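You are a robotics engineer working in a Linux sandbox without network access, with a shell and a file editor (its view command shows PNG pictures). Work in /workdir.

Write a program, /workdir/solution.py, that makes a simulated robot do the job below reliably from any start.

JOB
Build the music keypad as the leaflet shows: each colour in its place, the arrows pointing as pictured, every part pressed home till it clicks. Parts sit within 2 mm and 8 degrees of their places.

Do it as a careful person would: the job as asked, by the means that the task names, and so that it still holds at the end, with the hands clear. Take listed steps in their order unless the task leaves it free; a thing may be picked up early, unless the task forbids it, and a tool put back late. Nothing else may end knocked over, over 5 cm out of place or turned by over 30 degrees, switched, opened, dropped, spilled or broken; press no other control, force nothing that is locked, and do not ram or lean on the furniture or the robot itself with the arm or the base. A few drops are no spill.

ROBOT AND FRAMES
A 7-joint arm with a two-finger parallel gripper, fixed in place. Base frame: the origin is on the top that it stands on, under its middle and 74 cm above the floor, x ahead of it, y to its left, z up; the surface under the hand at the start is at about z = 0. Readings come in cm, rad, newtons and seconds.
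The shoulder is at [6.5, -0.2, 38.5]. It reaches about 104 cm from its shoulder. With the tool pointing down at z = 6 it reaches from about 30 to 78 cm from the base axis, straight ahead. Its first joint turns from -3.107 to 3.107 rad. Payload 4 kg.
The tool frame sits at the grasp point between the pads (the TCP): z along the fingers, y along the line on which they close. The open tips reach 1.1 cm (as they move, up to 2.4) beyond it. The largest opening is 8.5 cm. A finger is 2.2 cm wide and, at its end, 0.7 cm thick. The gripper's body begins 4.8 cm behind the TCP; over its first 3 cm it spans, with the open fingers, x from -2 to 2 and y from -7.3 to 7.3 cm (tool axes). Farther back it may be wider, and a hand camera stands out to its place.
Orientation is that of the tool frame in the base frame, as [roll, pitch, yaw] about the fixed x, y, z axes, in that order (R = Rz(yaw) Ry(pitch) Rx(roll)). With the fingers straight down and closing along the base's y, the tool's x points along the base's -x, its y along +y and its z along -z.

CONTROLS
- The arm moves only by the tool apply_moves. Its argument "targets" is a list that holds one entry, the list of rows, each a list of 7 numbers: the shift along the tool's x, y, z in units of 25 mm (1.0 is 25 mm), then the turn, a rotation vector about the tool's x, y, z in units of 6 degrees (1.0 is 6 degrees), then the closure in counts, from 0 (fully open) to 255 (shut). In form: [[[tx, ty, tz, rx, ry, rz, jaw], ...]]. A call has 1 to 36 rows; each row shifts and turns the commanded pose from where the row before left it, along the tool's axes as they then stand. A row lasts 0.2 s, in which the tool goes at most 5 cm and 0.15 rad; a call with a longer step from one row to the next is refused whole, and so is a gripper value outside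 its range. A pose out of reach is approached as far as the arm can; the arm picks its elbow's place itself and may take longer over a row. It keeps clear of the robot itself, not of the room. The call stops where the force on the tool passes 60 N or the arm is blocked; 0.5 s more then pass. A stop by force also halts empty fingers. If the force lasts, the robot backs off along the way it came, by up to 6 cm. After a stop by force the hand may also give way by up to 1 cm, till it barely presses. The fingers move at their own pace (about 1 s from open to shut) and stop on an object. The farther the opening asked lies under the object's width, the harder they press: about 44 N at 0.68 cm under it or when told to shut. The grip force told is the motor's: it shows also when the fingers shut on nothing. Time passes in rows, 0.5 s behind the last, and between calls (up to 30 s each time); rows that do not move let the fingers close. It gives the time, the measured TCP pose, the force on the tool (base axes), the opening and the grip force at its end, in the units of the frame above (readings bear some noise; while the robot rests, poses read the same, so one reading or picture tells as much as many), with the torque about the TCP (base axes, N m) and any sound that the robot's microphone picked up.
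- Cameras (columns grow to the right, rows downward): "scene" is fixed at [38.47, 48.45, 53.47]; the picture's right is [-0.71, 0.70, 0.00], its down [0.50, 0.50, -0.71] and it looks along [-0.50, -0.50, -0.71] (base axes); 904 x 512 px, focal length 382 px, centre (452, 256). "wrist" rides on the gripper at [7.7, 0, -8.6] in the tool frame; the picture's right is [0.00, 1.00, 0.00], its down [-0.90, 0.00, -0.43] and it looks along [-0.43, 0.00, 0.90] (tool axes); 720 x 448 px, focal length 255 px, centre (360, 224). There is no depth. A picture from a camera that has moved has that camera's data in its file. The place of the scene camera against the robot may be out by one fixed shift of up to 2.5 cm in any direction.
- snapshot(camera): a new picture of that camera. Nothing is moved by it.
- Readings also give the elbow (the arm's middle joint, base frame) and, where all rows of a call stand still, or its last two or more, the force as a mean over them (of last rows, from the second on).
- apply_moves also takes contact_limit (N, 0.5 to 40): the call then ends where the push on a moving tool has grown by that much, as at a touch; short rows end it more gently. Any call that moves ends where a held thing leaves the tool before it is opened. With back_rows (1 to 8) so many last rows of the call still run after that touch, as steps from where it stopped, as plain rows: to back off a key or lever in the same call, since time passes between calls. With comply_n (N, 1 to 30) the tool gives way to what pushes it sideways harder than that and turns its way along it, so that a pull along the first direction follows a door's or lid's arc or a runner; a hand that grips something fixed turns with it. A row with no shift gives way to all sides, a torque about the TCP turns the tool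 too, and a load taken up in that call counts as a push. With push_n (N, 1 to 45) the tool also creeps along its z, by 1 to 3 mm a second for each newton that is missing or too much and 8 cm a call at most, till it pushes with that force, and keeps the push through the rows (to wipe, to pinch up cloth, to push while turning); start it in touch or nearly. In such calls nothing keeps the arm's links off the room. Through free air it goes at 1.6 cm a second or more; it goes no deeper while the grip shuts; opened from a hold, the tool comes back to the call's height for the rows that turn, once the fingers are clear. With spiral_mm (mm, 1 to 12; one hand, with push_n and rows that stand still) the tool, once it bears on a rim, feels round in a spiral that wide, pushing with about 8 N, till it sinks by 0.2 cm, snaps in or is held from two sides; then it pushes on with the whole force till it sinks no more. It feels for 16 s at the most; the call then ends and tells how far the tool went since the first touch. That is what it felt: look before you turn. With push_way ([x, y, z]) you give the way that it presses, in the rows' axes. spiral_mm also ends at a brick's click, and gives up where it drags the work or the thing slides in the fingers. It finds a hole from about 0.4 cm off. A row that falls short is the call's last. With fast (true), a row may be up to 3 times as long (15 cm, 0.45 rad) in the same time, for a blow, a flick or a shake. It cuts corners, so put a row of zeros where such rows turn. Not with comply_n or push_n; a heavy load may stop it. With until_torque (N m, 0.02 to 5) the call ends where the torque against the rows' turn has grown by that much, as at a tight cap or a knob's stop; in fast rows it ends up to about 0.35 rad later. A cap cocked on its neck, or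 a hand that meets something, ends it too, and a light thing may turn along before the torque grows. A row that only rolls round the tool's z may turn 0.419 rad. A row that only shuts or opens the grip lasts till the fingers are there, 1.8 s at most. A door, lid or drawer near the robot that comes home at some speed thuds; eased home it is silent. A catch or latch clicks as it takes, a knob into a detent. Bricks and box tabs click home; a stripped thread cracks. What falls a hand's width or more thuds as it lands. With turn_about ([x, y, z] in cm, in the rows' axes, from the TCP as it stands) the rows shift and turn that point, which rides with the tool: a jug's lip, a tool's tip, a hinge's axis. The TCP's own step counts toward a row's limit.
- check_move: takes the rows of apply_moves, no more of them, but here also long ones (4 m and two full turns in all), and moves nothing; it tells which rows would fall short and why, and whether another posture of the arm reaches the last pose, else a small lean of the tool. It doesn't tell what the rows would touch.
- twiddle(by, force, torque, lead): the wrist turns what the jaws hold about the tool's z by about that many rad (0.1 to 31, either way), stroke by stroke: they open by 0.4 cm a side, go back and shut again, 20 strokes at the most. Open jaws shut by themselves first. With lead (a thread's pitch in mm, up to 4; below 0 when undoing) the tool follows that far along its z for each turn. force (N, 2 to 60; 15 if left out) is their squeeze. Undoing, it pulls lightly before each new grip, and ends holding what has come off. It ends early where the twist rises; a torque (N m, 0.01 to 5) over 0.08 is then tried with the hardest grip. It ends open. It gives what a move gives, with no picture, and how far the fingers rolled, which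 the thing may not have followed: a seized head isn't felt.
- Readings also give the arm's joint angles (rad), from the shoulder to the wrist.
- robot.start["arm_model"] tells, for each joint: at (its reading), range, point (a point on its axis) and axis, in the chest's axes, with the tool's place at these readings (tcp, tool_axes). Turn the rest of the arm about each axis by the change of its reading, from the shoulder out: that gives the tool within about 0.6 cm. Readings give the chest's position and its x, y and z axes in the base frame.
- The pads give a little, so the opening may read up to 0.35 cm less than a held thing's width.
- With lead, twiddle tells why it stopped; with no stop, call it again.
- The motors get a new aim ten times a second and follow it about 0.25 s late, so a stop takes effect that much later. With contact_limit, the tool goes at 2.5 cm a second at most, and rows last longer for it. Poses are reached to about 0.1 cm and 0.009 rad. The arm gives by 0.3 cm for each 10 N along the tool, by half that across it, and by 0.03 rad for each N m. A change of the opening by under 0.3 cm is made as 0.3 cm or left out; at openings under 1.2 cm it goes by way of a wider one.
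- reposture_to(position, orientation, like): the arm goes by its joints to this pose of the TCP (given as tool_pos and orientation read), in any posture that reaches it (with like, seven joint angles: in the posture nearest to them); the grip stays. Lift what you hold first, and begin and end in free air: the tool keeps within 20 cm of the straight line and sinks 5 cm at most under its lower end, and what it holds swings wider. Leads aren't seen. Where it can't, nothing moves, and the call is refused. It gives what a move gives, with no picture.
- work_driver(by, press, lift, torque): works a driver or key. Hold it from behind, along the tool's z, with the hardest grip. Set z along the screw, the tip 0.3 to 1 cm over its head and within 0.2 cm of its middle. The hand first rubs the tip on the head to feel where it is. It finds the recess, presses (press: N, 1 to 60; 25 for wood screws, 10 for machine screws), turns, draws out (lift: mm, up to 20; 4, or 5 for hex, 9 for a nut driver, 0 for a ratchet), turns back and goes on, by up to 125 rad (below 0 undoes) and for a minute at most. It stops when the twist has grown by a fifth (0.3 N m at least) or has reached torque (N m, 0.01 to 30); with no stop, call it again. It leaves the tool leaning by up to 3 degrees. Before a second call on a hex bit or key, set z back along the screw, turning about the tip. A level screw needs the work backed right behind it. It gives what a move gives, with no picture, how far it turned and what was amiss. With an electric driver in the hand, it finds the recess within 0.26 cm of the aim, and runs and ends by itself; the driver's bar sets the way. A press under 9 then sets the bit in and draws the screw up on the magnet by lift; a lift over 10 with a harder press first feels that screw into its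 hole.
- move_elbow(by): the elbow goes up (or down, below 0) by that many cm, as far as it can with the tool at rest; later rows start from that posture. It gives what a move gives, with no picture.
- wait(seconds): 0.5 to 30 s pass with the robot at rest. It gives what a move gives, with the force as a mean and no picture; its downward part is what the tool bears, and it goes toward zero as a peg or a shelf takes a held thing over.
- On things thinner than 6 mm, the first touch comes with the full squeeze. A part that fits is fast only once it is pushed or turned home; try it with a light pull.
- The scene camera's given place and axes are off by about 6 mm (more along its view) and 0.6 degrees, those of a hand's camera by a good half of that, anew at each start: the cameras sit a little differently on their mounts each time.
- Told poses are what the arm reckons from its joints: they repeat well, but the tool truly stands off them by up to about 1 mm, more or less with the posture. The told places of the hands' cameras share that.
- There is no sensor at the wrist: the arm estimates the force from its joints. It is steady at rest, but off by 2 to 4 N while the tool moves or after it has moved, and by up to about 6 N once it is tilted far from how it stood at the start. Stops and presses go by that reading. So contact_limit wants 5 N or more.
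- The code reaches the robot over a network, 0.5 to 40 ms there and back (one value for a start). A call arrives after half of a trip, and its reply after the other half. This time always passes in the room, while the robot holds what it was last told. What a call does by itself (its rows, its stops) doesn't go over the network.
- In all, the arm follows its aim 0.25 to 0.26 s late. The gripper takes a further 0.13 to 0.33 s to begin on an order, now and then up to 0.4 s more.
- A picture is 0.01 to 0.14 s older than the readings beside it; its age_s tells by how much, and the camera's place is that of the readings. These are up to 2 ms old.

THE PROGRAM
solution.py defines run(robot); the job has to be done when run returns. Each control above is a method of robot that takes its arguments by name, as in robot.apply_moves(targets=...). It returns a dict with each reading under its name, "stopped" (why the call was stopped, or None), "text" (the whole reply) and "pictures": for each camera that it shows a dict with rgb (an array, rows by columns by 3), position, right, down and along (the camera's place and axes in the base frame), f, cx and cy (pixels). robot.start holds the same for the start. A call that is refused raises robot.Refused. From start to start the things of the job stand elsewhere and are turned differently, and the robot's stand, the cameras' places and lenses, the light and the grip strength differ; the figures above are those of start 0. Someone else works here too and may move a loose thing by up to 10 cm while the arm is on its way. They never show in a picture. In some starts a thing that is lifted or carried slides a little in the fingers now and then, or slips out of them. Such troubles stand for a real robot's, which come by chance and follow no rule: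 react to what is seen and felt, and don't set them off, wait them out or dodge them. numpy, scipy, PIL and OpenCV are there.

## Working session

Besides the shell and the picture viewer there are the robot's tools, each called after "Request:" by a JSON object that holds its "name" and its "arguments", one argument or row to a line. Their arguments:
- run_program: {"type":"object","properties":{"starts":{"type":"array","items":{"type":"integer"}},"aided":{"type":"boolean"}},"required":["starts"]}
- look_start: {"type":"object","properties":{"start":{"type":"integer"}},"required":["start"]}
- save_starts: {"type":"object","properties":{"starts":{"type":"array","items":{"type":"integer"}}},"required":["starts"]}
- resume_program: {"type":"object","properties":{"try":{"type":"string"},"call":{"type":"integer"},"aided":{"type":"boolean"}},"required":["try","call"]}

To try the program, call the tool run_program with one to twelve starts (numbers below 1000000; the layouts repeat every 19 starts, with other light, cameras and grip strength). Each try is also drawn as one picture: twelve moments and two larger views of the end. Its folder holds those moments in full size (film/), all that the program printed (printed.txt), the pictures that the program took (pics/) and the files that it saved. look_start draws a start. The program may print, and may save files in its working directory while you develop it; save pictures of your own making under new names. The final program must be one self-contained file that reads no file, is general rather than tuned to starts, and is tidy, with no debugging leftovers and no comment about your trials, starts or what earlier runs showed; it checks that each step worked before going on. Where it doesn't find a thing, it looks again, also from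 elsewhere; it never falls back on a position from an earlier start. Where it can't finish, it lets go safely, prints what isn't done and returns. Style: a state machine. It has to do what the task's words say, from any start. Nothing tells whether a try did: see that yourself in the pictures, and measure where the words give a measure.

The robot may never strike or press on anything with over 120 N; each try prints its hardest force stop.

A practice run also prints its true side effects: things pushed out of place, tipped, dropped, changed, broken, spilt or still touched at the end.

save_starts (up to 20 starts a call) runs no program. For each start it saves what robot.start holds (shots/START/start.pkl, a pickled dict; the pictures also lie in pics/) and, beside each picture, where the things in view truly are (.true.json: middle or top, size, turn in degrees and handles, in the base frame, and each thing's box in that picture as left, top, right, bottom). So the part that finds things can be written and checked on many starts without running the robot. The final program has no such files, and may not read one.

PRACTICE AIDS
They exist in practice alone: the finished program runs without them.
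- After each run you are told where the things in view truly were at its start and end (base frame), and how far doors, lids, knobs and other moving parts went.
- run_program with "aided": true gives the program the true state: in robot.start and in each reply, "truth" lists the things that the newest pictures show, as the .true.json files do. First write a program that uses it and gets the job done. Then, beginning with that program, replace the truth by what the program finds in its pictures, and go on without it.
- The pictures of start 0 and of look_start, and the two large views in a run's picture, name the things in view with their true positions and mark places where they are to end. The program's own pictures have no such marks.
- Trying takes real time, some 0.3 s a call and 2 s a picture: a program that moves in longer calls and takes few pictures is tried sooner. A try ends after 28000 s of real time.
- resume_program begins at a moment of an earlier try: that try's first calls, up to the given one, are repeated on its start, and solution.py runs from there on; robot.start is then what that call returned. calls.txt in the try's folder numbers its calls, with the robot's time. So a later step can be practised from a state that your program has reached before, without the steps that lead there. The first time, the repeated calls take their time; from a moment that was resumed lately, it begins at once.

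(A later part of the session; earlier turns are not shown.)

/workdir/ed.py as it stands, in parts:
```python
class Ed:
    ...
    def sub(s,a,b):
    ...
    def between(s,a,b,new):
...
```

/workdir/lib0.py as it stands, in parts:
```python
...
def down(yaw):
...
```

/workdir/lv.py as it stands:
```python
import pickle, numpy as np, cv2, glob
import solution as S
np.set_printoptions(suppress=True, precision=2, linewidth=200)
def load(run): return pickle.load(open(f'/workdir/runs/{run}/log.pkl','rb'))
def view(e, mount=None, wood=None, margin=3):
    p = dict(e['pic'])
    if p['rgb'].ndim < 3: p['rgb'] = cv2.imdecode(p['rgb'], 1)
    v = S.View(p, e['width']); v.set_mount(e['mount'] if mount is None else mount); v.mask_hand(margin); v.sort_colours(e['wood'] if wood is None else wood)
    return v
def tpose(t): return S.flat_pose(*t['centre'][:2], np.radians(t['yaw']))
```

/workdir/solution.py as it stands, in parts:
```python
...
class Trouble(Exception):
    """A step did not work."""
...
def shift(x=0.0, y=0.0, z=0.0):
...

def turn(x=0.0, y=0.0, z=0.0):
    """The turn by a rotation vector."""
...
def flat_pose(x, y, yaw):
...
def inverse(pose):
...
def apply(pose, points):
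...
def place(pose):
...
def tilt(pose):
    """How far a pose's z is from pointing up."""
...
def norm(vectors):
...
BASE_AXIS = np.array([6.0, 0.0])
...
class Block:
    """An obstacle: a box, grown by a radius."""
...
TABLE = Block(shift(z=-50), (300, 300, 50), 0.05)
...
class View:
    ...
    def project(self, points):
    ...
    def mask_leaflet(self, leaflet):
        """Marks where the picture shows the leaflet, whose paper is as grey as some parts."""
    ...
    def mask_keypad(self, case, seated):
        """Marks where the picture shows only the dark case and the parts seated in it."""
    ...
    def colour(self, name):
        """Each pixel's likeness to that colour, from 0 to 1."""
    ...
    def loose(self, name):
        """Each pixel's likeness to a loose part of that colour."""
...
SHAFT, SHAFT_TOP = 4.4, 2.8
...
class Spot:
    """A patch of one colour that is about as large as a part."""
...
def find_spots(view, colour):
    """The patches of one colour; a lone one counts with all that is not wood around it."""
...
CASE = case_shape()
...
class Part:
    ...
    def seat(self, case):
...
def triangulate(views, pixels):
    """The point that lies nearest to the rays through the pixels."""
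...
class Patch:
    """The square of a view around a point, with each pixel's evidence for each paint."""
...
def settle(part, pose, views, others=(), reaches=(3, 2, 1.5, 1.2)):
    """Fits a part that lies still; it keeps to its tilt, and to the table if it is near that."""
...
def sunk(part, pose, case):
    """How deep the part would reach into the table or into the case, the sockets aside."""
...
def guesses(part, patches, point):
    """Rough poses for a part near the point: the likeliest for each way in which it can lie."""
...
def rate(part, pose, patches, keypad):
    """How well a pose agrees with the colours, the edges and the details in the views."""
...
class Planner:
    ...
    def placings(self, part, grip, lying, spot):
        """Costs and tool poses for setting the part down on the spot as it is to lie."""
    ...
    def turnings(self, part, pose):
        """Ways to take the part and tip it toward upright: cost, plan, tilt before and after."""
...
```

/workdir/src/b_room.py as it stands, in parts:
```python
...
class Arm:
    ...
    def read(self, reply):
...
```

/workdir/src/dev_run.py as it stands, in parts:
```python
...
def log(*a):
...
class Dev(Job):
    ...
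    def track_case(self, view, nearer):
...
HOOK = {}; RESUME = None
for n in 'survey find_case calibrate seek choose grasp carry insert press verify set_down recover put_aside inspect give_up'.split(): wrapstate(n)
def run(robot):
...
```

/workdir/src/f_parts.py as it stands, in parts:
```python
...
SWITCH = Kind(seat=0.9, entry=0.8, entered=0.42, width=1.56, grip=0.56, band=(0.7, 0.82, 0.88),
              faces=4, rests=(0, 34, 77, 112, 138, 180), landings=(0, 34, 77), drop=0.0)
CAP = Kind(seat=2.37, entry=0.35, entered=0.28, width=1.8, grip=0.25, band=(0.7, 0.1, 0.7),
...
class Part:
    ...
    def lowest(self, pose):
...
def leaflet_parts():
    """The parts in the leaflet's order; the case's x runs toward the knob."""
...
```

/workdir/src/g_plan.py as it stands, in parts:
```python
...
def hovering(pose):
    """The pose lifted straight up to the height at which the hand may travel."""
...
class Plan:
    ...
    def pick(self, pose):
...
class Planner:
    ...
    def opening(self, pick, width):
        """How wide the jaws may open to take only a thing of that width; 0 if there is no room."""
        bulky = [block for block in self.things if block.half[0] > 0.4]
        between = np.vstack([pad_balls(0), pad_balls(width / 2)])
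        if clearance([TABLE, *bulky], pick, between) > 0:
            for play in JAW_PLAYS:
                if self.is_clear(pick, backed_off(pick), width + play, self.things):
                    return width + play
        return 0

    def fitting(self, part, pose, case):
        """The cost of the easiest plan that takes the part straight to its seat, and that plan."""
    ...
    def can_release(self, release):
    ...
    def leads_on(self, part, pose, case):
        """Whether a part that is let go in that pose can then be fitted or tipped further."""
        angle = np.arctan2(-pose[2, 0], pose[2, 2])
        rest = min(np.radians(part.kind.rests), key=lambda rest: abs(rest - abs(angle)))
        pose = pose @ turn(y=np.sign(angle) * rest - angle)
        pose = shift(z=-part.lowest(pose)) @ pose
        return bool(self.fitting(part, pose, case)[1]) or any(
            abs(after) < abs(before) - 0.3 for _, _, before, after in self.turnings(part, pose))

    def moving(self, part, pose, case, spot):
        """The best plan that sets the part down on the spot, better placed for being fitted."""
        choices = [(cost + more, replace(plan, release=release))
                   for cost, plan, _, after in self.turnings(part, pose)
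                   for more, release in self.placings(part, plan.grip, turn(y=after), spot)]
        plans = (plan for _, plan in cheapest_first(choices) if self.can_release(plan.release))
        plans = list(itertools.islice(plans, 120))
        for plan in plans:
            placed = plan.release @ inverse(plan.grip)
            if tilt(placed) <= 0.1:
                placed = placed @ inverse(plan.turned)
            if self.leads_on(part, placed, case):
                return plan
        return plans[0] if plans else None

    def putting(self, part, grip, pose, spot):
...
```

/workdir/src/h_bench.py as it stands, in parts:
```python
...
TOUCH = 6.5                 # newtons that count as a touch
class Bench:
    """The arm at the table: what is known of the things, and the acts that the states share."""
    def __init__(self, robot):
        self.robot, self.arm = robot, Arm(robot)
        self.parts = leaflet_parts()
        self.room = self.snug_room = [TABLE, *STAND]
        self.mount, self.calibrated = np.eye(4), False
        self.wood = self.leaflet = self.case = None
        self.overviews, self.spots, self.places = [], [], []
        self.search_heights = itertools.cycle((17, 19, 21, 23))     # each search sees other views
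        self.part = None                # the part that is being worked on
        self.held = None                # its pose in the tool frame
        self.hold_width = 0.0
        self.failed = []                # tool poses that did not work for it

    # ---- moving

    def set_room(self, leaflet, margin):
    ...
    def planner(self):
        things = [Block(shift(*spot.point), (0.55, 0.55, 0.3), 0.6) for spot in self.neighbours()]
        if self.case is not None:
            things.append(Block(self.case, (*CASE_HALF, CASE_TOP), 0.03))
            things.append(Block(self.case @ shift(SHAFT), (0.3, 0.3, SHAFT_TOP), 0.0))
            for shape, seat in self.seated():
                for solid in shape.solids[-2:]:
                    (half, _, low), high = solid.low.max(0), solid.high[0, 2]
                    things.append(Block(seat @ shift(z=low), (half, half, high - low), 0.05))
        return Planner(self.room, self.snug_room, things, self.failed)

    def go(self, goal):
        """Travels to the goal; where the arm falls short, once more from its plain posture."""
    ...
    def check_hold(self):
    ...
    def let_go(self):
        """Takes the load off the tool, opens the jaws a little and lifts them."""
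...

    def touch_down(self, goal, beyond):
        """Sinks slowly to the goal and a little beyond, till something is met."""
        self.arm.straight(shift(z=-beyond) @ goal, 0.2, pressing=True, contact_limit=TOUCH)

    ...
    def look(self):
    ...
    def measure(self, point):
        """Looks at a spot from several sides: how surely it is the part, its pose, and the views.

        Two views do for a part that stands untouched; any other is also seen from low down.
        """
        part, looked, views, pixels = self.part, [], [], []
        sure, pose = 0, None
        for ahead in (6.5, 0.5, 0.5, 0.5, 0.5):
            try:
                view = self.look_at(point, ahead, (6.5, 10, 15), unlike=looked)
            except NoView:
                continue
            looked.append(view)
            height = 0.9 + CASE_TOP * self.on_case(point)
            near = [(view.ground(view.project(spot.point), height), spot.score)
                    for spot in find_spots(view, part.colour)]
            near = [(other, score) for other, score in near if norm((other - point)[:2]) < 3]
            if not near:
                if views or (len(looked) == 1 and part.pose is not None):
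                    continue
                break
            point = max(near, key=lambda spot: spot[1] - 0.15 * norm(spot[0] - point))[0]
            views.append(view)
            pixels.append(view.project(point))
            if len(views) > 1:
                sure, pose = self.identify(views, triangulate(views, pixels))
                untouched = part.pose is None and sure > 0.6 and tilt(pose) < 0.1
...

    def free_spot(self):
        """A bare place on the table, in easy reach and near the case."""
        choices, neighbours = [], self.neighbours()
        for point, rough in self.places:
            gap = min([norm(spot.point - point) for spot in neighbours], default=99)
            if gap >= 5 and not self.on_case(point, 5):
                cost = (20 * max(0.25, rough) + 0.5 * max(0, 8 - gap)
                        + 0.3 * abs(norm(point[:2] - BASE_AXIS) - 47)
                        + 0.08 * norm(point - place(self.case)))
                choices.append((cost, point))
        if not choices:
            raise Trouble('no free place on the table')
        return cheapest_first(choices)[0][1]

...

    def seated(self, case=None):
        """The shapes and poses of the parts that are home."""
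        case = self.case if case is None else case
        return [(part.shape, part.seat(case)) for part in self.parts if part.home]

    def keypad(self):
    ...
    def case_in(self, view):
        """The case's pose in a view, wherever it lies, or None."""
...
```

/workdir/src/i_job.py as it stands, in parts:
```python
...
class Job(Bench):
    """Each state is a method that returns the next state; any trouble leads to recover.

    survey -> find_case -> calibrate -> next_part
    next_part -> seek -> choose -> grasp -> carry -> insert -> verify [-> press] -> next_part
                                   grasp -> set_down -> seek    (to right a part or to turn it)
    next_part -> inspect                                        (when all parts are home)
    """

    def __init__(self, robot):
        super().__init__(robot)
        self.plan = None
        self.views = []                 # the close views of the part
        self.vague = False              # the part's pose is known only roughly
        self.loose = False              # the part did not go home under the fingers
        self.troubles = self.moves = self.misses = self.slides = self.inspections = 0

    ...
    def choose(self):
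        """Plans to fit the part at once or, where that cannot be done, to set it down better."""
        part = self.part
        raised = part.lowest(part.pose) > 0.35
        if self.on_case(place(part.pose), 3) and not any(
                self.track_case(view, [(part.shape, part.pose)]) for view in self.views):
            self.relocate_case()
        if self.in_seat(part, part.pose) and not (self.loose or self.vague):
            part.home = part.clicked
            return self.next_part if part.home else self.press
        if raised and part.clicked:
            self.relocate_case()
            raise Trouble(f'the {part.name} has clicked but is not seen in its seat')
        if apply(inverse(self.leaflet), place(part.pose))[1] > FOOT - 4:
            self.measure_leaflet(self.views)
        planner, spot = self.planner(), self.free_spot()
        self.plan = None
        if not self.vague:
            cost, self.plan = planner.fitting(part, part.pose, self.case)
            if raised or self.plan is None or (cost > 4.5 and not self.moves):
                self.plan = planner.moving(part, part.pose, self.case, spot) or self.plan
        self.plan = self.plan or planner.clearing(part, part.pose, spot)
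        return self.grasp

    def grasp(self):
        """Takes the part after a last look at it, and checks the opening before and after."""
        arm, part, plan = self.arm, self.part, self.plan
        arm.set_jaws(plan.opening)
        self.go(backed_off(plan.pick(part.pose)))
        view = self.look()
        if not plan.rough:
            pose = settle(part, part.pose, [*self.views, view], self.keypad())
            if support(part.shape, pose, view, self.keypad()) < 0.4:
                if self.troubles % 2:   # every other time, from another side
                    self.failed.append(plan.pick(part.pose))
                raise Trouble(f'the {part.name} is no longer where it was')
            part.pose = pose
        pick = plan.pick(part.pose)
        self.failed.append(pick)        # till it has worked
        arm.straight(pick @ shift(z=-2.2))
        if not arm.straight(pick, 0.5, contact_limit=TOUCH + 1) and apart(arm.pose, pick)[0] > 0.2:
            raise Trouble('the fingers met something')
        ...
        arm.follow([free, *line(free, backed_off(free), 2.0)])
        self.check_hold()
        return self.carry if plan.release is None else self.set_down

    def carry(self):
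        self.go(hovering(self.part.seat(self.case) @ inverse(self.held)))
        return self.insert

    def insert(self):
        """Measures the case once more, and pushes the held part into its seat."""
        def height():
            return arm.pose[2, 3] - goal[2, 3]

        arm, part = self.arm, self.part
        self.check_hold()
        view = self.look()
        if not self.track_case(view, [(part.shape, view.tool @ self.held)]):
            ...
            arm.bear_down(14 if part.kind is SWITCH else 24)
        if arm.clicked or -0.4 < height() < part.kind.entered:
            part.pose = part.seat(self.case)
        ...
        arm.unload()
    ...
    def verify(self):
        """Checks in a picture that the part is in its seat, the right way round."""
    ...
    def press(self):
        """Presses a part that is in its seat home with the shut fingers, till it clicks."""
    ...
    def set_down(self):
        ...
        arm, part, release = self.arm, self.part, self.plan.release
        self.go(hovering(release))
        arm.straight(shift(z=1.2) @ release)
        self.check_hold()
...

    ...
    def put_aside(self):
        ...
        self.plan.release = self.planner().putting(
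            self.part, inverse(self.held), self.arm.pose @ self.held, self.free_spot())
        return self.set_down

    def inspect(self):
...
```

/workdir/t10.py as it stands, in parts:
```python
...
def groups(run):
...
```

```bash
cd /workdir && sed -n 5,34p runs/038_start161/log.txt | cut -c1-200; echo ....; grep -n "insert #.* yellow" -A8 runs/038_start161/log.txt | sed 's/joints allow[^]]*]//' | cut -c1-170 | sed -n 1,70p
```

```text
  leaflet True [-0.44  0.05  0.  ] -0.26
  mount [-0.09 -0.27  0.59] [0.07 0.1  0.04 0.02 0.01 0.07] [47.89 38.97  0.  ]
seek #31 blue switch t 45.6
  measure [52.22 27.18  0.9 ] 0.85 2 0.0
  sure 0.85 [52.   27.62 -0.03] tilt 0.0 [ 0.1   0.02 -0.03] ([51.9, 27.6, 0.9], 0)
choose #35 blue switch t 49.8
  pick [ 0.54 53.99  2.95 -0.71 -0.    0.  ] to [ 0.81 58.62  3.88 -1.99  0.    0.  ] FIT 2.86
grasp #35 blue switch t 49.8
  w 1.56 held [-0.43  0.    2.95] sure 0.67
carry #41 blue switch t 61.7
insert #42 blue switch t 64.2
  inhand False [-0.03 -0.02  0.  ] 0.7 w 1.56 1.56 true [-0.02 -0.04  0.11] 0
     #45 [46.54, 42.43, 4.21] [-0.3, 1.7, 1.2] 1.56 touch
     SPIRAL 73.4 [46.42, 43.37, 4.22] [-1.1, 3.3, 5.7] None | joints allow a turn about the tool's z of: [1.745, -5.585] the tool went since the first touch: [-0.14, 0.93, 0.0]
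     #46 [46.42, 43.37, 4.22] [-1.1, 3.3, 5.7] 1.56 
     #47 [46.42, 43.37, 4.22] [-1.6, 3.4, 10.4] 1.56 
   case [0.97 0.79] goal [46.48 42.42  3.76] -> insert
insert #49 blue switch t 76.1
  lost case [0.79 0.21]
find_case #50 blue switch t 76.1
carry #54 blue switch t 78.9
insert #55 blue switch t 80.4
  inhand False [-0.08 -0.    0.  ] 0.74 w 1.56 1.56 true [-0.05 -0.04  0.08] 1
     #58 [46.48, 43.22, 4.22] [-0.3, -0.7, 1.5] 1.56 touch
     #59 [46.5, 43.23, 4.21] [-1.7, -2.1, 5.8] 1.56 
     #60 [46.5, 43.23, 4.2] [-4.3, -4.7, 13.2] 1.56 
   case [0.96 0.79] goal [46.49 43.27  3.81] -> verify
verify #63 blue switch t 88.6
  share blue switch True [0.67 1.  ] [-0.04 -0.01  0.03] case [0.97 0.8 ] [47.83 39.86 -0.05]
press #65 blue switch t 90.1
....
127:insert #231 yellow switch t 369.9
128-  inhand False [ 0.01 -0.03  0.  ] 0.63 w 1.56 1.56 true [-0.09  0.01  0.04] 1
129-OFFSET 0.2 0.35
130-     #234 [47.95, 39.89, 4.35] [0.0, 0.5, 0.1] 1.56 touch
131-     SPIRAL 380.8 [47.35, 39.67, 4.22] [1.0, -3.8, 8.3] None |  the tool went since the first touch: [-0.61, -0.22, -0.1]
132-     #235 [47.35, 39.67, 4.22] [1.0, -3.8, 8.3] 1.56 
133-     #236 [47.36, 39.67, 4.22] [-1.0, -5.1, 15.5] 1.56 
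134-     #237 [47.35, 39.67, 4.22] [0.7, -3.6, 9.6] 1.56 
135-   case [0.96 0.81] goal [47.87 39.96  3.77] -> insert
136:insert #238 yellow switch t 383.5
137-  inhand True [-0.16 -0.09 -0.  ] 0.78 w 1.56 1.56 true [0.1  0.04 0.12] 2
138-  TROUBLE the yellow switch slid in the fingers [0.78] ([46.9, 40.1, 5.0], 2)
139-recover #239 yellow switch t 383.5
140-put_aside #240 yellow switch t 384.4
141-set_down #240 yellow switch t 384.4
142-     #243 [32.63, 39.03, 2.83] [-0.3, 0.5, -0.1] 1.56 touch
143-seek #246 yellow switch t 395.6
144-  measure [32.53 38.74  0.77] 0.88 4 0.0
--
151:insert #261 yellow switch t 427.4
152-  inhand False [ 0.06 -0.03  0.  ] 0.69 w 1.56 1.56 true [-0.07 -0.03 -0.  ] 0
153-     #264 [47.72, 39.74, 4.23] [0.0, 0.3, 1.0] 1.56 touch
154-     SPIRAL 439.8 [46.86, 40.34, 4.22] [-2.6, 1.7, 8.2] None |  the tool went since the first touch: [-0.89, 0.58, 0.0]
155-     #265 [46.86, 40.34, 4.22] [-2.6, 1.7, 8.2] 1.56 
156-     #266 [46.86, 40.34, 4.22] [-5.2, 0.3, 15.3] 1.56 
157-     #267 [46.86, 40.34, 4.22] [-3.0, 2.5, 8.2] 1.56 
158-   case [0.95 0.78] goal [47.7  39.74  3.79] -> insert
159:insert #268 yellow switch t 442.5
160-  inhand False [-0.05 -0.02  0.  ] 0.79 w 1.56 1.56 true [-0.14 -0.01  0.14] 0
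161-     #271 [47.48, 39.6, 4.24] [-0.1, 1.0, 1.3] 1.56 touch
162-     SPIRAL 462.2 [47.16, 39.45, 4.24] [3.1, -3.1, 9.5] None |  the tool went since the first touch: [-0.32, -0.17, 0.01]
163-     #272 [47.16, 39.45, 4.24] [3.1, -3.1, 9.5] 1.56 
164-     #273 [47.15, 39.5, 4.23] [0.0, -4.7, 16.6] 1.56 
165-     #274 [47.15, 39.54, 4.21] [1.9, -3.1, 9.8] 1.56 
166-  TROUBLE the yellow switch does not go in [0.79] ([46.5, 39.9, 5.0], 1)
167-recover #275 yellow switch t 464.9
--
199:insert #337 yellow switch t 589.8
200-  inhand False [ 0.06 -0.01  0.  ] 0.67 w 1.56 1.56 true [ 0.02  0.06 -0.03] 1
201-     #340 [47.27, 40.03, 4.45] [-1.4, 0.2, 1.9] 1.56 touch
202-     SPIRAL 600.4 [47.42, 40.09, 4.5] [0.0, 0.9, 0.6] stopped in row 2: it sank and bears again, or is held from two sides; the commanded pose is now the measured one
203-     #341 [47.42, 40.09, 4.5] [0.0, 0.9, 0.6] 1.56 stopped in row 2: it sank and bears again, or is held from two sides; the commanded pose i
204-     #342 [47.41, 40.22, 4.44] [-1.2, -1.1, 6.6] 1.56 
205-     #343 [47.4, 40.22, 4.43] [-3.0, -2.1, 12.6] 1.56 
206-   case [0.95 0.86] goal [47.2  40.02  4.01] -> insert
207:insert #345 yellow switch t 604.0
208-  inhand False [ 0.02  0.   -0.  ] 0.8 w 1.56 1.56 true [ 0.03  0.08 -0.01] 1
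209-     #348 [47.38, 40.16, 4.44] [-0.9, 0.7, 0.2] 1.56 touch
210-     SPIRAL 624.3 [47.72, 39.81, 4.42] [1.9, 1.2, 7.3] None |  the tool went since the first touch: [0.33, -0.37, 0.0]
211-     #349 [47.72, 39.81, 4.42] [1.9, 1.2, 7.3] 1.56 
212-     #350 [47.71, 39.83, 4.42] [0.8, -0.1, 12.5] 1.56 
213-     #351 [47.64, 39.8, 4.42] [0.6, 0.8, 7.6] 1.56 
214-  TROUBLE the yellow switch does not go in [0.8] ([47.3, 39.5, 5.0], 2)
215-recover #352 yellow switch t 627.0
--
227:insert #374 yellow switch t 669.0
228-  inhand False [ 0.04 -0.03  0.  ] 0.6 w 1.56 1.56 true [-0.1   0.01  0.08] 0
229-     #377 [47.44, 39.82, 4.2] [-0.7, 1.1, 1.6] 1.56 touch
230-     SPIRAL 678.6 [47.37, 40.64, 4.21] [-0.7, 2.2, 7.1] None |  the tool went since the first touch: [-0.09, 0.82, 0.01]
231-     #378 [47.37, 40.64, 4.21] [-0.7, 2.2, 7.1] 1.56 
232-     #379 [47.37, 40.64, 4.21] [-3.0, 0.1, 14.1] 1.56 
233-     #380 [47.36, 40.61, 4.21] [-0.7, 2.0, 6.9] 1.56 
234-   case [0.98 0.77] goal [47.42 39.79  3.77] -> insert
235:insert #381 yellow switch t 681.3
236-  lost case [0.63 0.23]
237-find_case #382 yellow switch t 681.3
238-carry #386 yellow switch t 683.9
239:insert #387 yellow switch t 685.4
240-  inhand False [-0.03 -0.01 -0.  ] 0.64 w 1.56 1.56 true [-0.07 -0.01  0.13] 0
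241-     #390 [47.35, 40.53, 4.21] [-1.1, 1.2, 2.7] 1.56 touch
```

```bash
cd /workdir && cat > /tmp/s.py <<'EOF'
import glob, re, numpy as np, collections
rows = collections.defaultdict(list)
for f in sorted(glob.glob('runs/0*/log.txt')):
    run = f.split('/')[1]
    if run < '027': continue
    txt = open(f).read()
    for m in re.finditer(r'^insert #\d+ (.*?) t .*?\n((?:[ O].*\n)+)((?:verify.*\n(?: .*\n)+)?(?:press.*\n(?: .*\n)+)?)', txt, re.M):
        name, body, after = m.groups()
        g = re.search(r'goal \[(.*?)\] -> (\w+)', body); t = re.search(r'#\d+ \[(.*?)\] \[(.*?)\] \S+ touch(.*)', body)
        if not g or not t: continue
        gz = float(g.group(1).split()[2]); z = float(t.group(1).split(',')[2])
        tag = f"{z-gz:.2f}" + ('O' if 'OFFSET' in body else '') + ('S' if 'SPIRAL' in body else '') + ('c' if 'snap' in body else '') + ('' if g.group(2)=='verify' else '!') + ('p' if 'press' in after else '') + ('X' if 'did not click' in after else '')
        rows[(name.split()[-1], run)].append(tag)
for kind in ('switch',):
    for (k, run), v in rows.items():
        if k == kind: print(run, ' '.join(v), '|', ' '.join(rows.get(('cap', run), [])), '|', ' '.join(rows.get(('knob', run), [])[:3]))
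EOF
python3 /tmp/s.py; sed -n 34,42p runs/038_start161/log.txt | cut -c1-200
```

```text
030_start136 0.31p 0.21p 0.28p 0.38p | 0.06c 0.12c 0.12c 0.15c | 0.18c
030_start137 0.26p 0.28p 0.23p 0.31p | 0.06c -0.02c 0.08c 0.13c | 0.11c
030_start138 0.36p 0.25p 0.21p 0.24p | 0.00c 0.01c 0.11c 0.02c | 0.09c
030_start139 0.28p 0.19p 0.25p 0.27p | 0.08c -0.02c 0.10c 0.09c | 0.95Sc
031_start141 0.38p 0.20p 0.18p 0.17p |  | 
031_start142 0.27p 0.27p |  | 
031_start143 0.21p 0.28p 0.34p 0.30p | 0.10c 0.07c 0.11c 0.07c | 0.13c
031_start145 0.26p 0.32p 0.29p 0.37p | 0.03c 0.14c 0.16c 0.10c | 0.06c
031_start148 0.21p 0.25p 0.29p 0.37p | 0.04c 0.12c 0.12c 0.17c | 0.11c
031_start149 0.31p 0.28p 0.27p 0.27p | 0.09c 0.14c 0.08c 0.10c | 0.08c
031_start151 0.19p 0.28p 0.32p 0.35p | -0.05c 0.15c 0.06c 0.00c | 0.14c
032_start140 0.25p 0.15p 0.23p 0.23p | 0.08c 0.12c 0.17c 0.01c | 0.08c
032_start141 0.30p 0.26p 0.27p 0.33p | 0.15c 0.08c 0.13c 0.10c | 0.15c
032_start142 0.34p 0.32p 0.32p 0.23p | 0.10c 0.09c 0.15c 0.12c | 0.10c
032_start144 0.31p 0.27p 0.33p 0.30p | 0.09c 0.08c 0.15c 0.08c | 0.09c
032_start146 0.31p 0.29p 0.32p 0.35p | 0.00c 0.13c 0.19c 0.14c | 0.02c
032_start147 0.23p 0.26p 0.28p 0.20p | -0.02c -0.02c 0.08c 0.12c | -0.04c
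032_start150 0.20p 0.25p 0.31p 0.26p | 0.10c 0.10c 0.15c 0.11c | 0.88Sc
032_start152 0.24p 0.35p 0.32p 0.25p | 0.15c 0.21c 0.16c 0.19c | 1.04Sc
032_start153 0.20p 0.14p 0.24p 0.28p | 0.10c 0.13c 0.13c 0.12c | 0.12c
032_start154 0.34p 0.25p 0.36p 0.27 | 0.22c 0.13c 0.18c 0.17c | 1.02Sc
032_start155 0.29p 0.33p 0.36p 0.36p | 0.14c 0.10c 0.02c 0.01c | 0.12c
032_start156 0.24p 0.27p 0.20p 0.23p | 0.08c 0.06c 0.09c 0.12c | 0.97Sc
033_start157 0.32p 0.19p 0.47OS 0.17p | 0.14c 0.13c 0.19Oc 0.10c | 
033_start158 0.26p 0.29p 0.51OS 0.31p | 0.08c 0.07c 0.08Oc 0.06c | 
033_start159 0.26p 0.24p 0.48OS 0.31p | 0.12c 0.12c 0.36OSc 0.12c | -0.04c
033_start160 0.46SpX 0.52S 0.23p 0.52OS 0.31p | 0.11c 0.13c 0.10Oc 0.14c | 0.18c
033_start161 0.38p 0.44S 0.37p 0.52OSpX 0.47S! 0.43SpX 0.44S! 0.30p 0.43S! 0.44S 0.27p |  | 
033_start162 0.34p 0.27p 0.49OS 0.25p |  | 
037_start145 0.29p |  | 
037_start150 0.37p 0.38p 0.24p 0.11p | 0.12c 0.09c 0.10c 0.09c | 0.97Sc
037_start153 0.17p 0.24p 0.26p | 0.07c | 
037_start155 0.27p 0.28p 0.40p 0.40p | 0.04c 0.14c 0.14c 0.10c | 0.12c
037_start158 0.29p 0.27p 0.42p 0.38p | 0.11c 0.12c 0.12c 0.14c | 1.10Sc
037_start160 0.26p 0.20p 0.29p 0.27p | 0.08c 0.13c 0.12c -0.02c | 0.14c
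037_start161 0.32p 0.37p 0.38p 0.36p | 0.14c 0.10c 0.12c 0.19c | 1.07Sc
037_start162 0.31p 0.26p 0.30p 0.26p | 0.06c 0.15c 0.10c 0.12c | 0.07c
038_start158 0.25p 0.30p 0.52OS 0.39p | 0.06c 0.11c 0.11Oc 0.13c | 0.17c
038_start161 0.45S! 0.41p 0.38p 0.58OS! 0.44S! 0.44S! 0.43S! 0.37p 0.50S! 0.48S! 0.43SpX 0.36p | 0.15c 0.21c 0.24c 0.16c | 1.03Sc
038_start162 0.28p 0.46OSpX 0.28p 0.28p | 0.13c 0.11c 0.12Oc | 1.91S! 2.12S! 2.38S!
038_start163 0.27p 0.23p 0.34Op 0.40p | 0.13c 0.15c 0.18Oc 0.20c | -0.07c
038_start164 0.40p 0.24p 0.42OSpX 0.25p 0.30p | 0.07c 0.13c 0.37OSc 0.10c | 0.04c
038_start169 0.24p 0.35p 0.50OS 0.31p | 0.10c 0.21c 0.10Oc 0.12c | -0.05c
038_start170 0.26p 0.24p 0.45OS 0.24p |  | 
038_start174 0.20p 0.45OSpX 0.24p 0.27p | 0.09c 0.12Oc | 
038_start177 0.22p 0.22p 0.44OS 0.31p | 0.00c 0.11c 0.16Oc 0.01c | 0.96Sc
038_start181 0.25p 0.29p 0.50OS 0.29p 0.25p | 0.16c 0.10c 0.13Oc 0.14c | 0.09c
press #65 blue switch t 90.1
     #69 [46.55, 43.34, 5.33] [-1.3, -1.0, 0.5] 0.0 touch
     #70 [46.56, 43.34, 5.3] [-1.6, -1.5, 6.1] 0.0 
     #71 [46.61, 43.37, 5.24] [-3.1, -3.1, 11.1] 0.0 
     #72 [46.64, 43.39, 5.22] [-3.9, -4.1, 16.0] 0.0 
     #73 [46.61, 43.34, 5.14] [-5.4, -5.6, 20.1] 0.0  heard: snap
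  height 0.07
verify #75 blue switch t 100.8
  share blue switch True [0.74 1.  ] [0.   0.01 0.02] case [0.97 0.83] [47.83 39.86 -0.06]
```

```bash
cd /workdir && cat > /tmp/e.py <<'EOF'
from ed import Ed
with Ed('f_parts.py') as e:
    e.sub("landings=(0, 34, 77), drop=0.0)", "landings=(0, 34, 77, 112), drop=0.0)")
with Ed('g_plan.py') as e:
    e.sub('''        bulky = [block for block in self.things if block.half[0] > 0.4]
''', '')
    e.sub("[TABLE, *bulky]", "[TABLE, *self.things]")
    e.sub('''        return plans[0] if plans else None
''', '''        if not plans:
            return None
        self.failed.clear()             # no way leads on, so what failed gets another chance
        return plans[0]
''')
with Ed('h_bench.py') as e:
    e.sub('''            things.append(Block(self.case @ shift(SHAFT), (0.3, 0.3, SHAFT_TOP), 0.0))
''', '''            if not self.covers_shaft():
                things.append(Block(self.case @ shift(SHAFT), (0.15, 0.15, SHAFT_TOP - 0.2), 0.25))
''')
    e.sub('''    def seated(self, case=None):
''', '''    def covers_shaft(self):
        """Whether the part that is being worked on lies right over the knob's shaft."""
        if self.part is None or self.part.pose is None:
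            return False
        middle = apply(inverse(self.case) @ self.part.pose, self.part.middle())
        return norm(middle[:2] - (SHAFT, 0)) < 0.7

    def seated(self, case=None):
''')
    e.sub('''    def free_spot(self):
        """A bare place on the table, in easy reach and near the case."""
''', '''    def free_spot(self):
        """A bare place on the table, in easy reach and near the case; another after some moves."""
        radius = (47, 52, 43)[self.moves // 4 % 3]
''')
    e.sub("BASE_AXIS) - 47)", "BASE_AXIS) - radius)")
    e.sub('''        self.failed = []                # tool poses that did not work for it
''', '''        self.failed = []                # tool poses that did not work for it
        self.moves = 0                  # how often it has been set down
''')
    e.sub('''        sure, pose = 0, None
        for ahead in''', '''        sure, pose = 0, None
        misses = 0 if part.pose is None else 3 if norm(point - place(part.pose)) < 2 else 1
        for ahead in''')
    e.sub("if views or (len(looked) == 1 and part.pose is not None):", "if views or len(looked) <= misses:")
with Ed('i_job.py') as e:
    e.sub("self.troubles = self.moves = self.misses = self.slides = self.inspections = 0", "self.troubles = self.misses = self.slides = self.inspections = 0")
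    e.sub("-0.4 < height() < part.kind.entered:", "-0.4 < height() < part.kind.entered + 0.07 * self.misses:")
    e.sub("self.keypad()) < 0.4:", "self.keypad()) < max(0.3, 0.4 - self.troubles / 50):")
EOF
python3 /tmp/e.py && ./mk.sh && cat > /tmp/c.py <<'EOF'
import numpy as np, sys, time
from solution import *
rng = np.random.default_rng(int(sys.argv[1]))
lf = flat_pose(42,50,-0.14); case = flat_pose(44.7,32,np.radians(-168))
for p in [leaflet_parts()[k] for k in (0,4,8)]:
  for rest in p.kind.rests[1:]:
    for r in (47, 52, 43):
        b = Bench.__new__(Bench); b.parts=[p]; b.part=p; b.failed=[]; b.case=case; b.set_room(lf, .2); b.spots=[]
        pose = flat_pose(rng.uniform(30,65), rng.uniform(0,22), rng.uniform(0,6.28)) @ turn(y=np.radians(rest)); pose = shift(z=-p.lowest(pose)) @ pose
        spot = np.r_[BASE_AXIS + r*np.array([np.cos(.3), np.sin(.3)]), 0]; chain=[]; t=time.time()
        for k in range(8):
            p.pose = pose; pl = b.planner()
            if pl.fitting(p, pose, case)[1]: chain.append('FIT'); break
            plan = pl.moving(p, pose, case, spot)
            if plan is None: chain.append('NONE'); break
            pose = plan.release @ inverse(plan.grip)
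            a = np.arctan2(-pose[2,0], pose[2,2]); rs = min(np.radians(p.kind.rests), key=lambda x: abs(x-abs(a)))
            pose = pose @ turn(y=np.sign(a)*rs - a) @ inverse(plan.turned); pose = shift(z=-p.lowest(pose)) @ pose
            chain.append(round(np.degrees(rs)))
        print(p.name, rest, r, chain, round(time.time()-t), flush=True)
EOF
(timeout 560 python3 /tmp/c.py 1 > o1.txt & timeout 560 python3 /tmp/c.py 2 > o2.txt; wait); paste o1.txt o2.txt | column -t -s$'\t'
```

```text
bash: column: command not found
```

```bash
cd /workdir && paste o1.txt o2.txt
```

```text
blue switch 34 47 ['FIT'] 0	blue switch 34 47 ['FIT'] 0
blue switch 34 52 ['FIT'] 0	blue switch 34 52 ['FIT'] 0
blue switch 34 43 ['FIT'] 0	blue switch 34 43 ['FIT'] 0
blue switch 77 47 [34, 'FIT'] 1	blue switch 77 47 [34, 'FIT'] 1
blue switch 77 52 [34, 'FIT'] 0	blue switch 77 52 [34, 'FIT'] 0
blue switch 77 43 [34, 'FIT'] 0	blue switch 77 43 [34, 'FIT'] 0
blue switch 112 47 [77, 34, 'FIT'] 1	blue switch 112 47 [77, 34, 'FIT'] 1
blue switch 112 52 [77, 34, 'FIT'] 0	blue switch 112 52 [77, 34, 'FIT'] 1
blue switch 112 43 [77, 34, 'FIT'] 0	blue switch 112 43 [77, 34, 'FIT'] 1
blue switch 138 47 [112, 77, 34, 'FIT'] 1	blue switch 138 47 [112, 77, 34, 'FIT'] 1
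blue switch 138 52 [112, 77, 34, 'FIT'] 1	blue switch 138 52 [112, 77, 34, 'FIT'] 1
blue switch 138 43 [112, 77, 34, 'FIT'] 1	blue switch 138 43 [77, 34, 'FIT'] 1
blue switch 180 47 [112, 77, 34, 'FIT'] 1	blue switch 180 47 [112, 77, 34, 'FIT'] 1
blue switch 180 52 [112, 77, 34, 'FIT'] 1	blue switch 180 52 [112, 77, 34, 'FIT'] 1
blue switch 180 43 [112, 77, 34, 'FIT'] 1	blue switch 180 43 [112, 77, 34, 'FIT'] 1
teal cap 101 47 [0, 'FIT'] 1	teal cap 101 47 [0, 'FIT'] 1
teal cap 101 52 [101, 0, 'FIT'] 0	teal cap 101 52 [0, 'FIT'] 0
teal cap 101 43 [0, 'FIT'] 0	teal cap 101 43 [0, 'FIT'] 0
teal cap 180 47 [101, 0, 'FIT'] 1	teal cap 180 47 [101, 0, 'FIT'] 1
teal cap 180 52 [101, 0, 'FIT'] 1	teal cap 180 52 [101, 0, 'FIT'] 1
teal cap 180 43 [101, 0, 'FIT'] 1	teal cap 180 43 [101, 0, 'FIT'] 1
knob 90 47 [0, 'FIT'] 1	knob 90 47 [0, 'FIT'] 1
knob 90 52 [0, 'FIT'] 0	knob 90 52 [90, 0, 'FIT'] 0
knob 90 43 [0, 'FIT'] 0	knob 90 43 [0, 'FIT'] 0
knob 180 47 [90, 0, 'FIT'] 1	knob 180 47 [90, 0, 'FIT'] 1
knob 180 52 [90, 0, 'FIT'] 1	knob 180 52 [90, 0, 'FIT'] 1
knob 180 43 [90, 90, 90, 90, 90, 90, 90, 90] 2	knob 180 43 [90, 0, 'FIT'] 1
```

```bash
cd /workdir && cat > /tmp/d.py <<'EOF'
import numpy as np, sys, time
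from solution import *
np.set_printoptions(suppress=True, precision=2, linewidth=200)
lf = flat_pose(42,50,-0.14); case = flat_pose(44.7,32,np.radians(-168))
for k,rest in ((8,90),(4,101)):
  p = leaflet_parts()[k]
  for r in (40,43,45,47,50,52,55):
    b = Bench.__new__(Bench); b.parts=[p]; b.part=p; b.failed=[]; b.case=case; b.set_room(lf, .2); b.spots=[]
    spot = np.r_[BASE_AXIS + r*np.array([np.cos(.3), np.sin(.3)]), 0]; row=[]
    for yaw in np.arange(12)*np.pi/6:
        pose = flat_pose(*spot[:2], .3+yaw) @ turn(y=np.radians(rest)); pose = shift(z=-p.lowest(pose)) @ pose; p.pose=pose; pl=b.planner()
        prog=[np.inf]; keep=[np.inf]; anyturn=False
        for cost, plan, before, after in pl.turnings(p, pose):
            m = min(c for c, rel in pl.placings(p, plan.grip, turn(y=after), spot))
            if abs(after) < abs(before)-.3: prog.append(cost+m); anyturn=True
            else: keep.append(cost+m)
        row.append(f"{min(prog):.1f}/{min(keep):.1f}" if anyturn else '-')
    print(p.name, r, ' '.join(f'{x:>9}' for x in row))
EOF
python3 /tmp/d.py
```

```text
knob 40   2.4/6.3   2.4/6.3   2.5/6.4   2.5/6.4   2.3/6.4   2.1/6.3   2.1/6.3   2.1/6.3   2.3/6.4   2.5/6.4   2.5/6.4   2.4/6.3
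knob 43   2.5/6.3   2.1/6.3   2.2/6.4   2.2/6.4   2.7/6.4   2.3/6.3   2.6/6.3   2.3/6.3   2.7/6.4   2.2/6.4   2.2/6.4   2.1/6.3
knob 45   2.3/6.3   2.3/6.3   2.2/6.4   2.2/6.4   2.9/6.4   2.2/6.3   2.8/6.3   2.2/6.3   2.9/6.4   2.2/6.4   2.2/6.4   2.3/6.3
knob 47   2.4/6.3   2.2/6.3   2.2/6.4   2.2/6.4   3.1/6.4   2.2/6.3   2.4/6.3   2.2/6.3   3.1/6.4   2.2/6.4   2.2/6.4   2.2/6.3
knob 50   2.1/6.3   2.1/6.3   2.2/6.4   2.2/6.4   3.1/6.4   2.2/6.3   2.5/6.3   2.2/6.3   3.1/6.4   2.2/6.4   2.2/6.4   2.1/6.3
knob 52   2.1/6.3   2.1/6.3   2.2/6.4   2.2/6.4   3.0/6.4   2.2/6.3   2.2/6.3   2.2/6.3   3.0/6.4   2.2/6.4   2.2/6.4   2.1/6.3
knob 55   2.1/6.3   2.1/6.3   2.2/6.4   2.2/6.4   2.9/6.4   2.2/6.3   2.3/6.3   2.2/6.3   2.9/6.4   2.2/6.4   2.2/6.4   2.1/6.3
teal cap 40   4.7/7.4   4.7/7.5   4.7/7.5   4.8/7.6   5.9/7.5         -         -         -   5.9/7.5   4.8/7.6   4.7/7.5   4.7/7.5
teal cap 43   4.9/7.4   4.6/7.5   4.6/7.5   4.6/7.6   5.7/7.5   4.6/7.5         -   4.6/7.5   5.7/7.5   4.6/7.6   4.6/7.5   4.6/7.5
teal cap 45   4.8/7.4   4.7/7.5   4.4/7.5   4.4/7.6   5.6/7.5   4.4/7.5         -   4.4/7.5   5.6/7.5   4.4/7.6   4.4/7.5   4.7/7.5
teal cap 47   4.8/7.4   4.6/7.5   4.2/7.5   4.3/7.6   5.8/7.5   4.2/7.5   5.1/7.4   4.2/7.5   5.8/7.5   4.3/7.6   4.2/7.5   4.6/7.5
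teal cap 50   4.5/7.4   4.5/7.5   4.3/7.5   4.3/7.6   5.7/7.5   4.0/7.5   4.9/7.4   4.0/7.5   5.7/7.5   4.3/7.6   4.3/7.5   4.5/7.5
teal cap 52   4.8/7.4   4.4/7.5   4.4/7.5   4.3/7.6   5.6/7.5   4.0/7.5   5.0/7.4   4.0/7.5   5.6/7.5   4.3/7.6   4.4/7.5   4.4/7.5
teal cap 55         -   5.1/7.5   4.4/7.5   4.3/7.6   5.5/7.5   4.0/7.5   4.8/7.4   4.0/7.5   5.5/7.5   4.3/7.6   4.4/7.5   5.1/7.5
```

```bash
cd /workdir && cat > /tmp/e.py <<'EOF'
from ed import Ed
with Ed('g_plan.py') as e:
    e.between('        return bool(self.fitting(part, pose, case)[1]) or any(', '    def moving', '''        if self.fitting(part, pose, case)[1]:
            return True
        return any(np.isfinite(cost) and self.can_release(release)
                   for _, plan, before, after in self.turnings(part, pose)
                   if abs(after) < abs(before) - 0.3
                   for cost, release in self.placings(part, plan.grip, turn(y=after), place(pose)))

''')
with Ed('i_job.py') as e:
    e.sub('''        pick = plan.pick(part.pose)
        self.failed.append(pick)        # till it has worked
''', '''        pick = plan.pick(part.pose)
        on_case = self.on_case(place(part.pose)) and self.track_case(view, [part.solid()])
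        self.failed.append(pick)        # till it has worked
'''.replace('part.solid()', '(part.shape, part.pose)').replace("on_case = self.on_case(place(part.pose)) and self.track_case(view, [(part.shape, part.pose)])", "off_case = (self.on_case(place(part.pose), 0.5)\n                    and self.track_case(view, [(part.shape, part.pose)]))"))
    e.sub('''        self.check_hold()
        return self.carry if plan.release is None else self.set_down
''', '''        self.check_hold()
        return self.leave_case if off_case else self.carry

    def leave_case(self):
        """Checks that the case has not come along with a part that was taken off it."""
        part, view = self.part, self.look()
        stayed = self.track_case(view, [(part.shape, view.tool @ self.held)])
        if stayed or self.case_in(view) is not None:
            return self.carry
        self.failed.append(self.plan.pick(part.pose))
        self.touch_down(self.plan.pick(part.pose), 0, TOUCH + 5)
        self.let_go()
        self.spots.append(Spot(part.colour, apply(part.pose, part.middle()), 1.0))
        raise Trouble(f'the case came along with the {part.name}')
''')
    e.sub('''    def carry(self):
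        self.go(''', '''    def carry(self):
        """Carries the held part to where it is to be fitted or set down."""
        if self.plan.release is not None:
            self.go(hovering(self.plan.release))
            return self.set_down
        self.go(''')
    e.sub('''        self.go(hovering(release))
''', '')
    e.sub('''self.arm.pose @ self.held, self.free_spot())
        return self.set_down
''', '''self.arm.pose @ self.held, self.free_spot())
        return self.carry
''')
    e.sub('''                                   grasp -> set_down -> seek    (to right a part or to turn it)
    next_part -> inspect                                        (when all parts are home)
''', '''    grasp -> leave_case -> carry        (with a part that lay on the case)
    carry -> set_down -> seek           (to right a part or to turn it)
    next_part -> inspect                (when all parts are home)
''')
with Ed('h_bench.py') as e:
    e.sub("def touch_down(self, goal, beyond):", "def touch_down(self, goal, beyond, force=TOUCH):")
    e.sub("pressing=True, contact_limit=TOUCH)", "pressing=True, contact_limit=force)")
with Ed('dev_run.py') as e:
    e.sub("grasp carry insert", "grasp leave_case carry insert")
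EOF
python3 /tmp/e.py && ./mk.sh && cat > /tmp/k.py <<'EOF'
from lv import *
from solution import *
def test(run, ns):
    L = load(run); es = [e for e in L if e['n'] in ns]; parts = leaflet_parts(); e = es[0]
    part = [p for p in parts if p.name == e['part']][0]; case = e['case']; t = es[-1]['truth'][part.name]
    seated = [(p.shape, p.seat(case)) for p in parts if p.name in e['home']]
    views = [view(e) for e in es]; pix=[]; point = np.array(t['centre'], float)
    ims=[]
    for v in views:
        v.mask_leaflet(e['leaflet']); v.mask_keypad(case, seated)
        sp = sorted(find_spots(v, part.colour), key=lambda s: norm(v.project(s.point)-v.project(point)))[0]; pix.append(v.project(sp.point))
        c = tuple(v.project(point))
        ims.append(np.vstack([cv2.resize(np.dstack([cv2.getRectSubPix(m.astype(np.float32),(110,110),c)]*3)*255,None,fx=2,fy=2) for m in (v.known, v.loose('grey'), v.colour('wood'))]))
    cv2.imwrite('v/km.png', np.hstack(ims))
    p0 = triangulate(views, pix); print('tri', p0 - point)
    keypad = [(CASE, case), *seated]; patches = [Patch(v, part.colour, p0) for v in views]
    for g in guesses(part, patches, p0):
        s = settle(part, g, views, keypad)
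        print(round(np.degrees(tilt(g))), apply(g, part.middle())-point, g[:3,2], '->', apply(s, part.middle())-point, s[:3,2], round(rate(part, s, patches, keypad),2), round(sunk(part,s,case),2))
test('038_start162', (471,473,475,477))
EOF
python3 /tmp/k.py
```

```text
tri [-0.35 -0.29  0.13]
0 [-0.26 -0.31 -0.34] [0. 0. 1.] -> [-0.21 -0.23 -0.53] [ 0.01 -0.    1.  ] 0.5 0.23
90 [-0.37 -0.25 -0.33] [-0.13  0.99  0.  ] -> [-0.39 -0.21 -0.37] [-0.11  0.99  0.  ] 0.32 0.36
90 [-0.18 -0.36 -0.15] [-0.99  0.13  0.  ] -> [-0.17 -0.26 -0.08] [-0.99  0.12 -0.  ] 0.23 0.08
90 [-0.41 -0.25 -0.31] [ 0.13 -0.99  0.  ] -> [-0.37 -0.23 -0.35] [ 0.12 -0.99 -0.01] 0.24 0.35
90 [-0.19 -0.38 -0.12] [ 0.99 -0.13  0.  ] -> [-0.13 -0.28 -0.07] [ 0.98 -0.19 -0.01] 0.38 0.07
180 [-0.26 -0.31 -0.34] [ 0.  0. -1.] -> [-0.23 -0.21 -0.5 ] [-0.01  0.   -1.  ] 0.04 0.2[ WARN:0@0.607] global loadsave.cpp:1063 imwrite_ Unsupported depth image for selected encoder is fallbacked to CV_8U.
```

View /workdir/v/km.png

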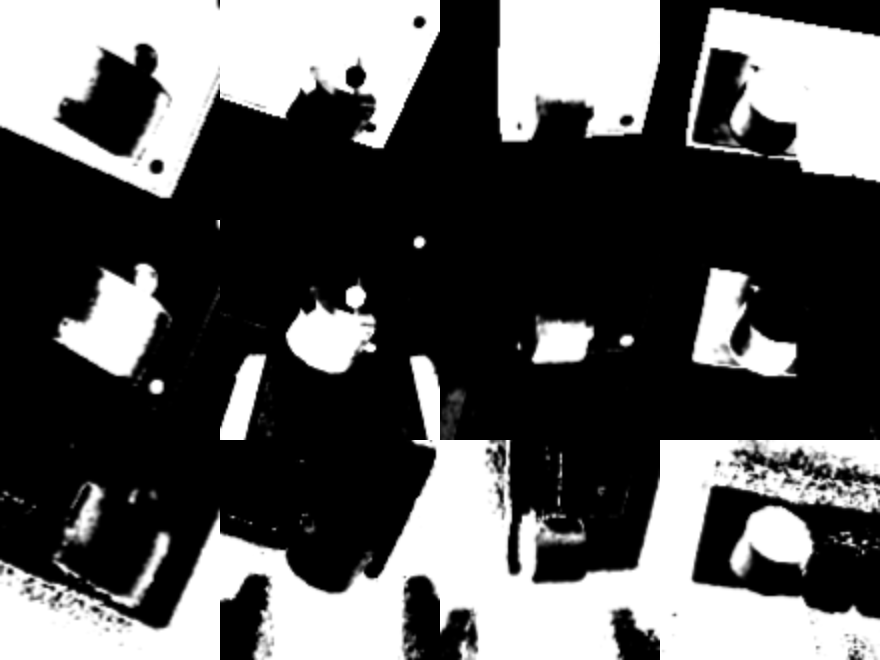

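```bash
cd /workdir && ls && wc -l src/*.py && cat mk.sh && python3 chk.py
```

```text
__pycache__
cal7.npy
cal7b.npy
chk.py
col.py
data.py
e1.py
e2.py
e3.py
ed.py
g1.py
g2.py
g3.py
g4.py
geo.py
groups.pkl
icons.pkl
lay.py
lib0.py
log.txt
lst.py
lv.py
m1.py
m2.py
mk.sh
mon.sh
mont.py
mounts.pkl
o1.txt
o2.txt
pics
runs
shots
solution.py
solution_034.py
src
src_018
src_023
src_027
src_029
src_032
src_034
start0
sv
t1.py
t10.py
t11.py
t12.py
t13.py
t14.py
t15.py
t16.py
t17.py
t18.py
t19.py
t2.py
t20.py
t21.py
t22.py
t23.py
t24.py
t3.py
t4.py
t5.py
t6.py
t7.py
t8.py
t9.py
v
viz.py
   112 src/a_frames.py
   292 src/b_room.py
   154 src/c_view.py
   170 src/d_find.py
    56 src/dev_collect.py
    17 src/dev_drop.py
    17 src/dev_foot.py
    17 src/dev_probe.py
     1 src/dev_r.py
   114 src/dev_run.py
     3 src/dev_t.py
   253 src/e_shape.py
   218 src/f_parts.py
   227 src/g_plan.py
   313 src/h_bench.py
   371 src/i_job.py
  2335 total
#!/bin/bash
cd /workdir; cat src/[a-z]_*.py "$@" > solution.py; python3 -m py_compile solution.py && (python3 -m pyflakes solution.py 2>/dev/null | head)
shadow wrap angle
shadow ring outline
shadow add_edge outline
shadow cap_shape outline
shadow fit_case outline
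shadow turning_grip angle
shadow leads_on angle
shadow case_in outline
unused {'run'}
never read set()
unknown set()
```

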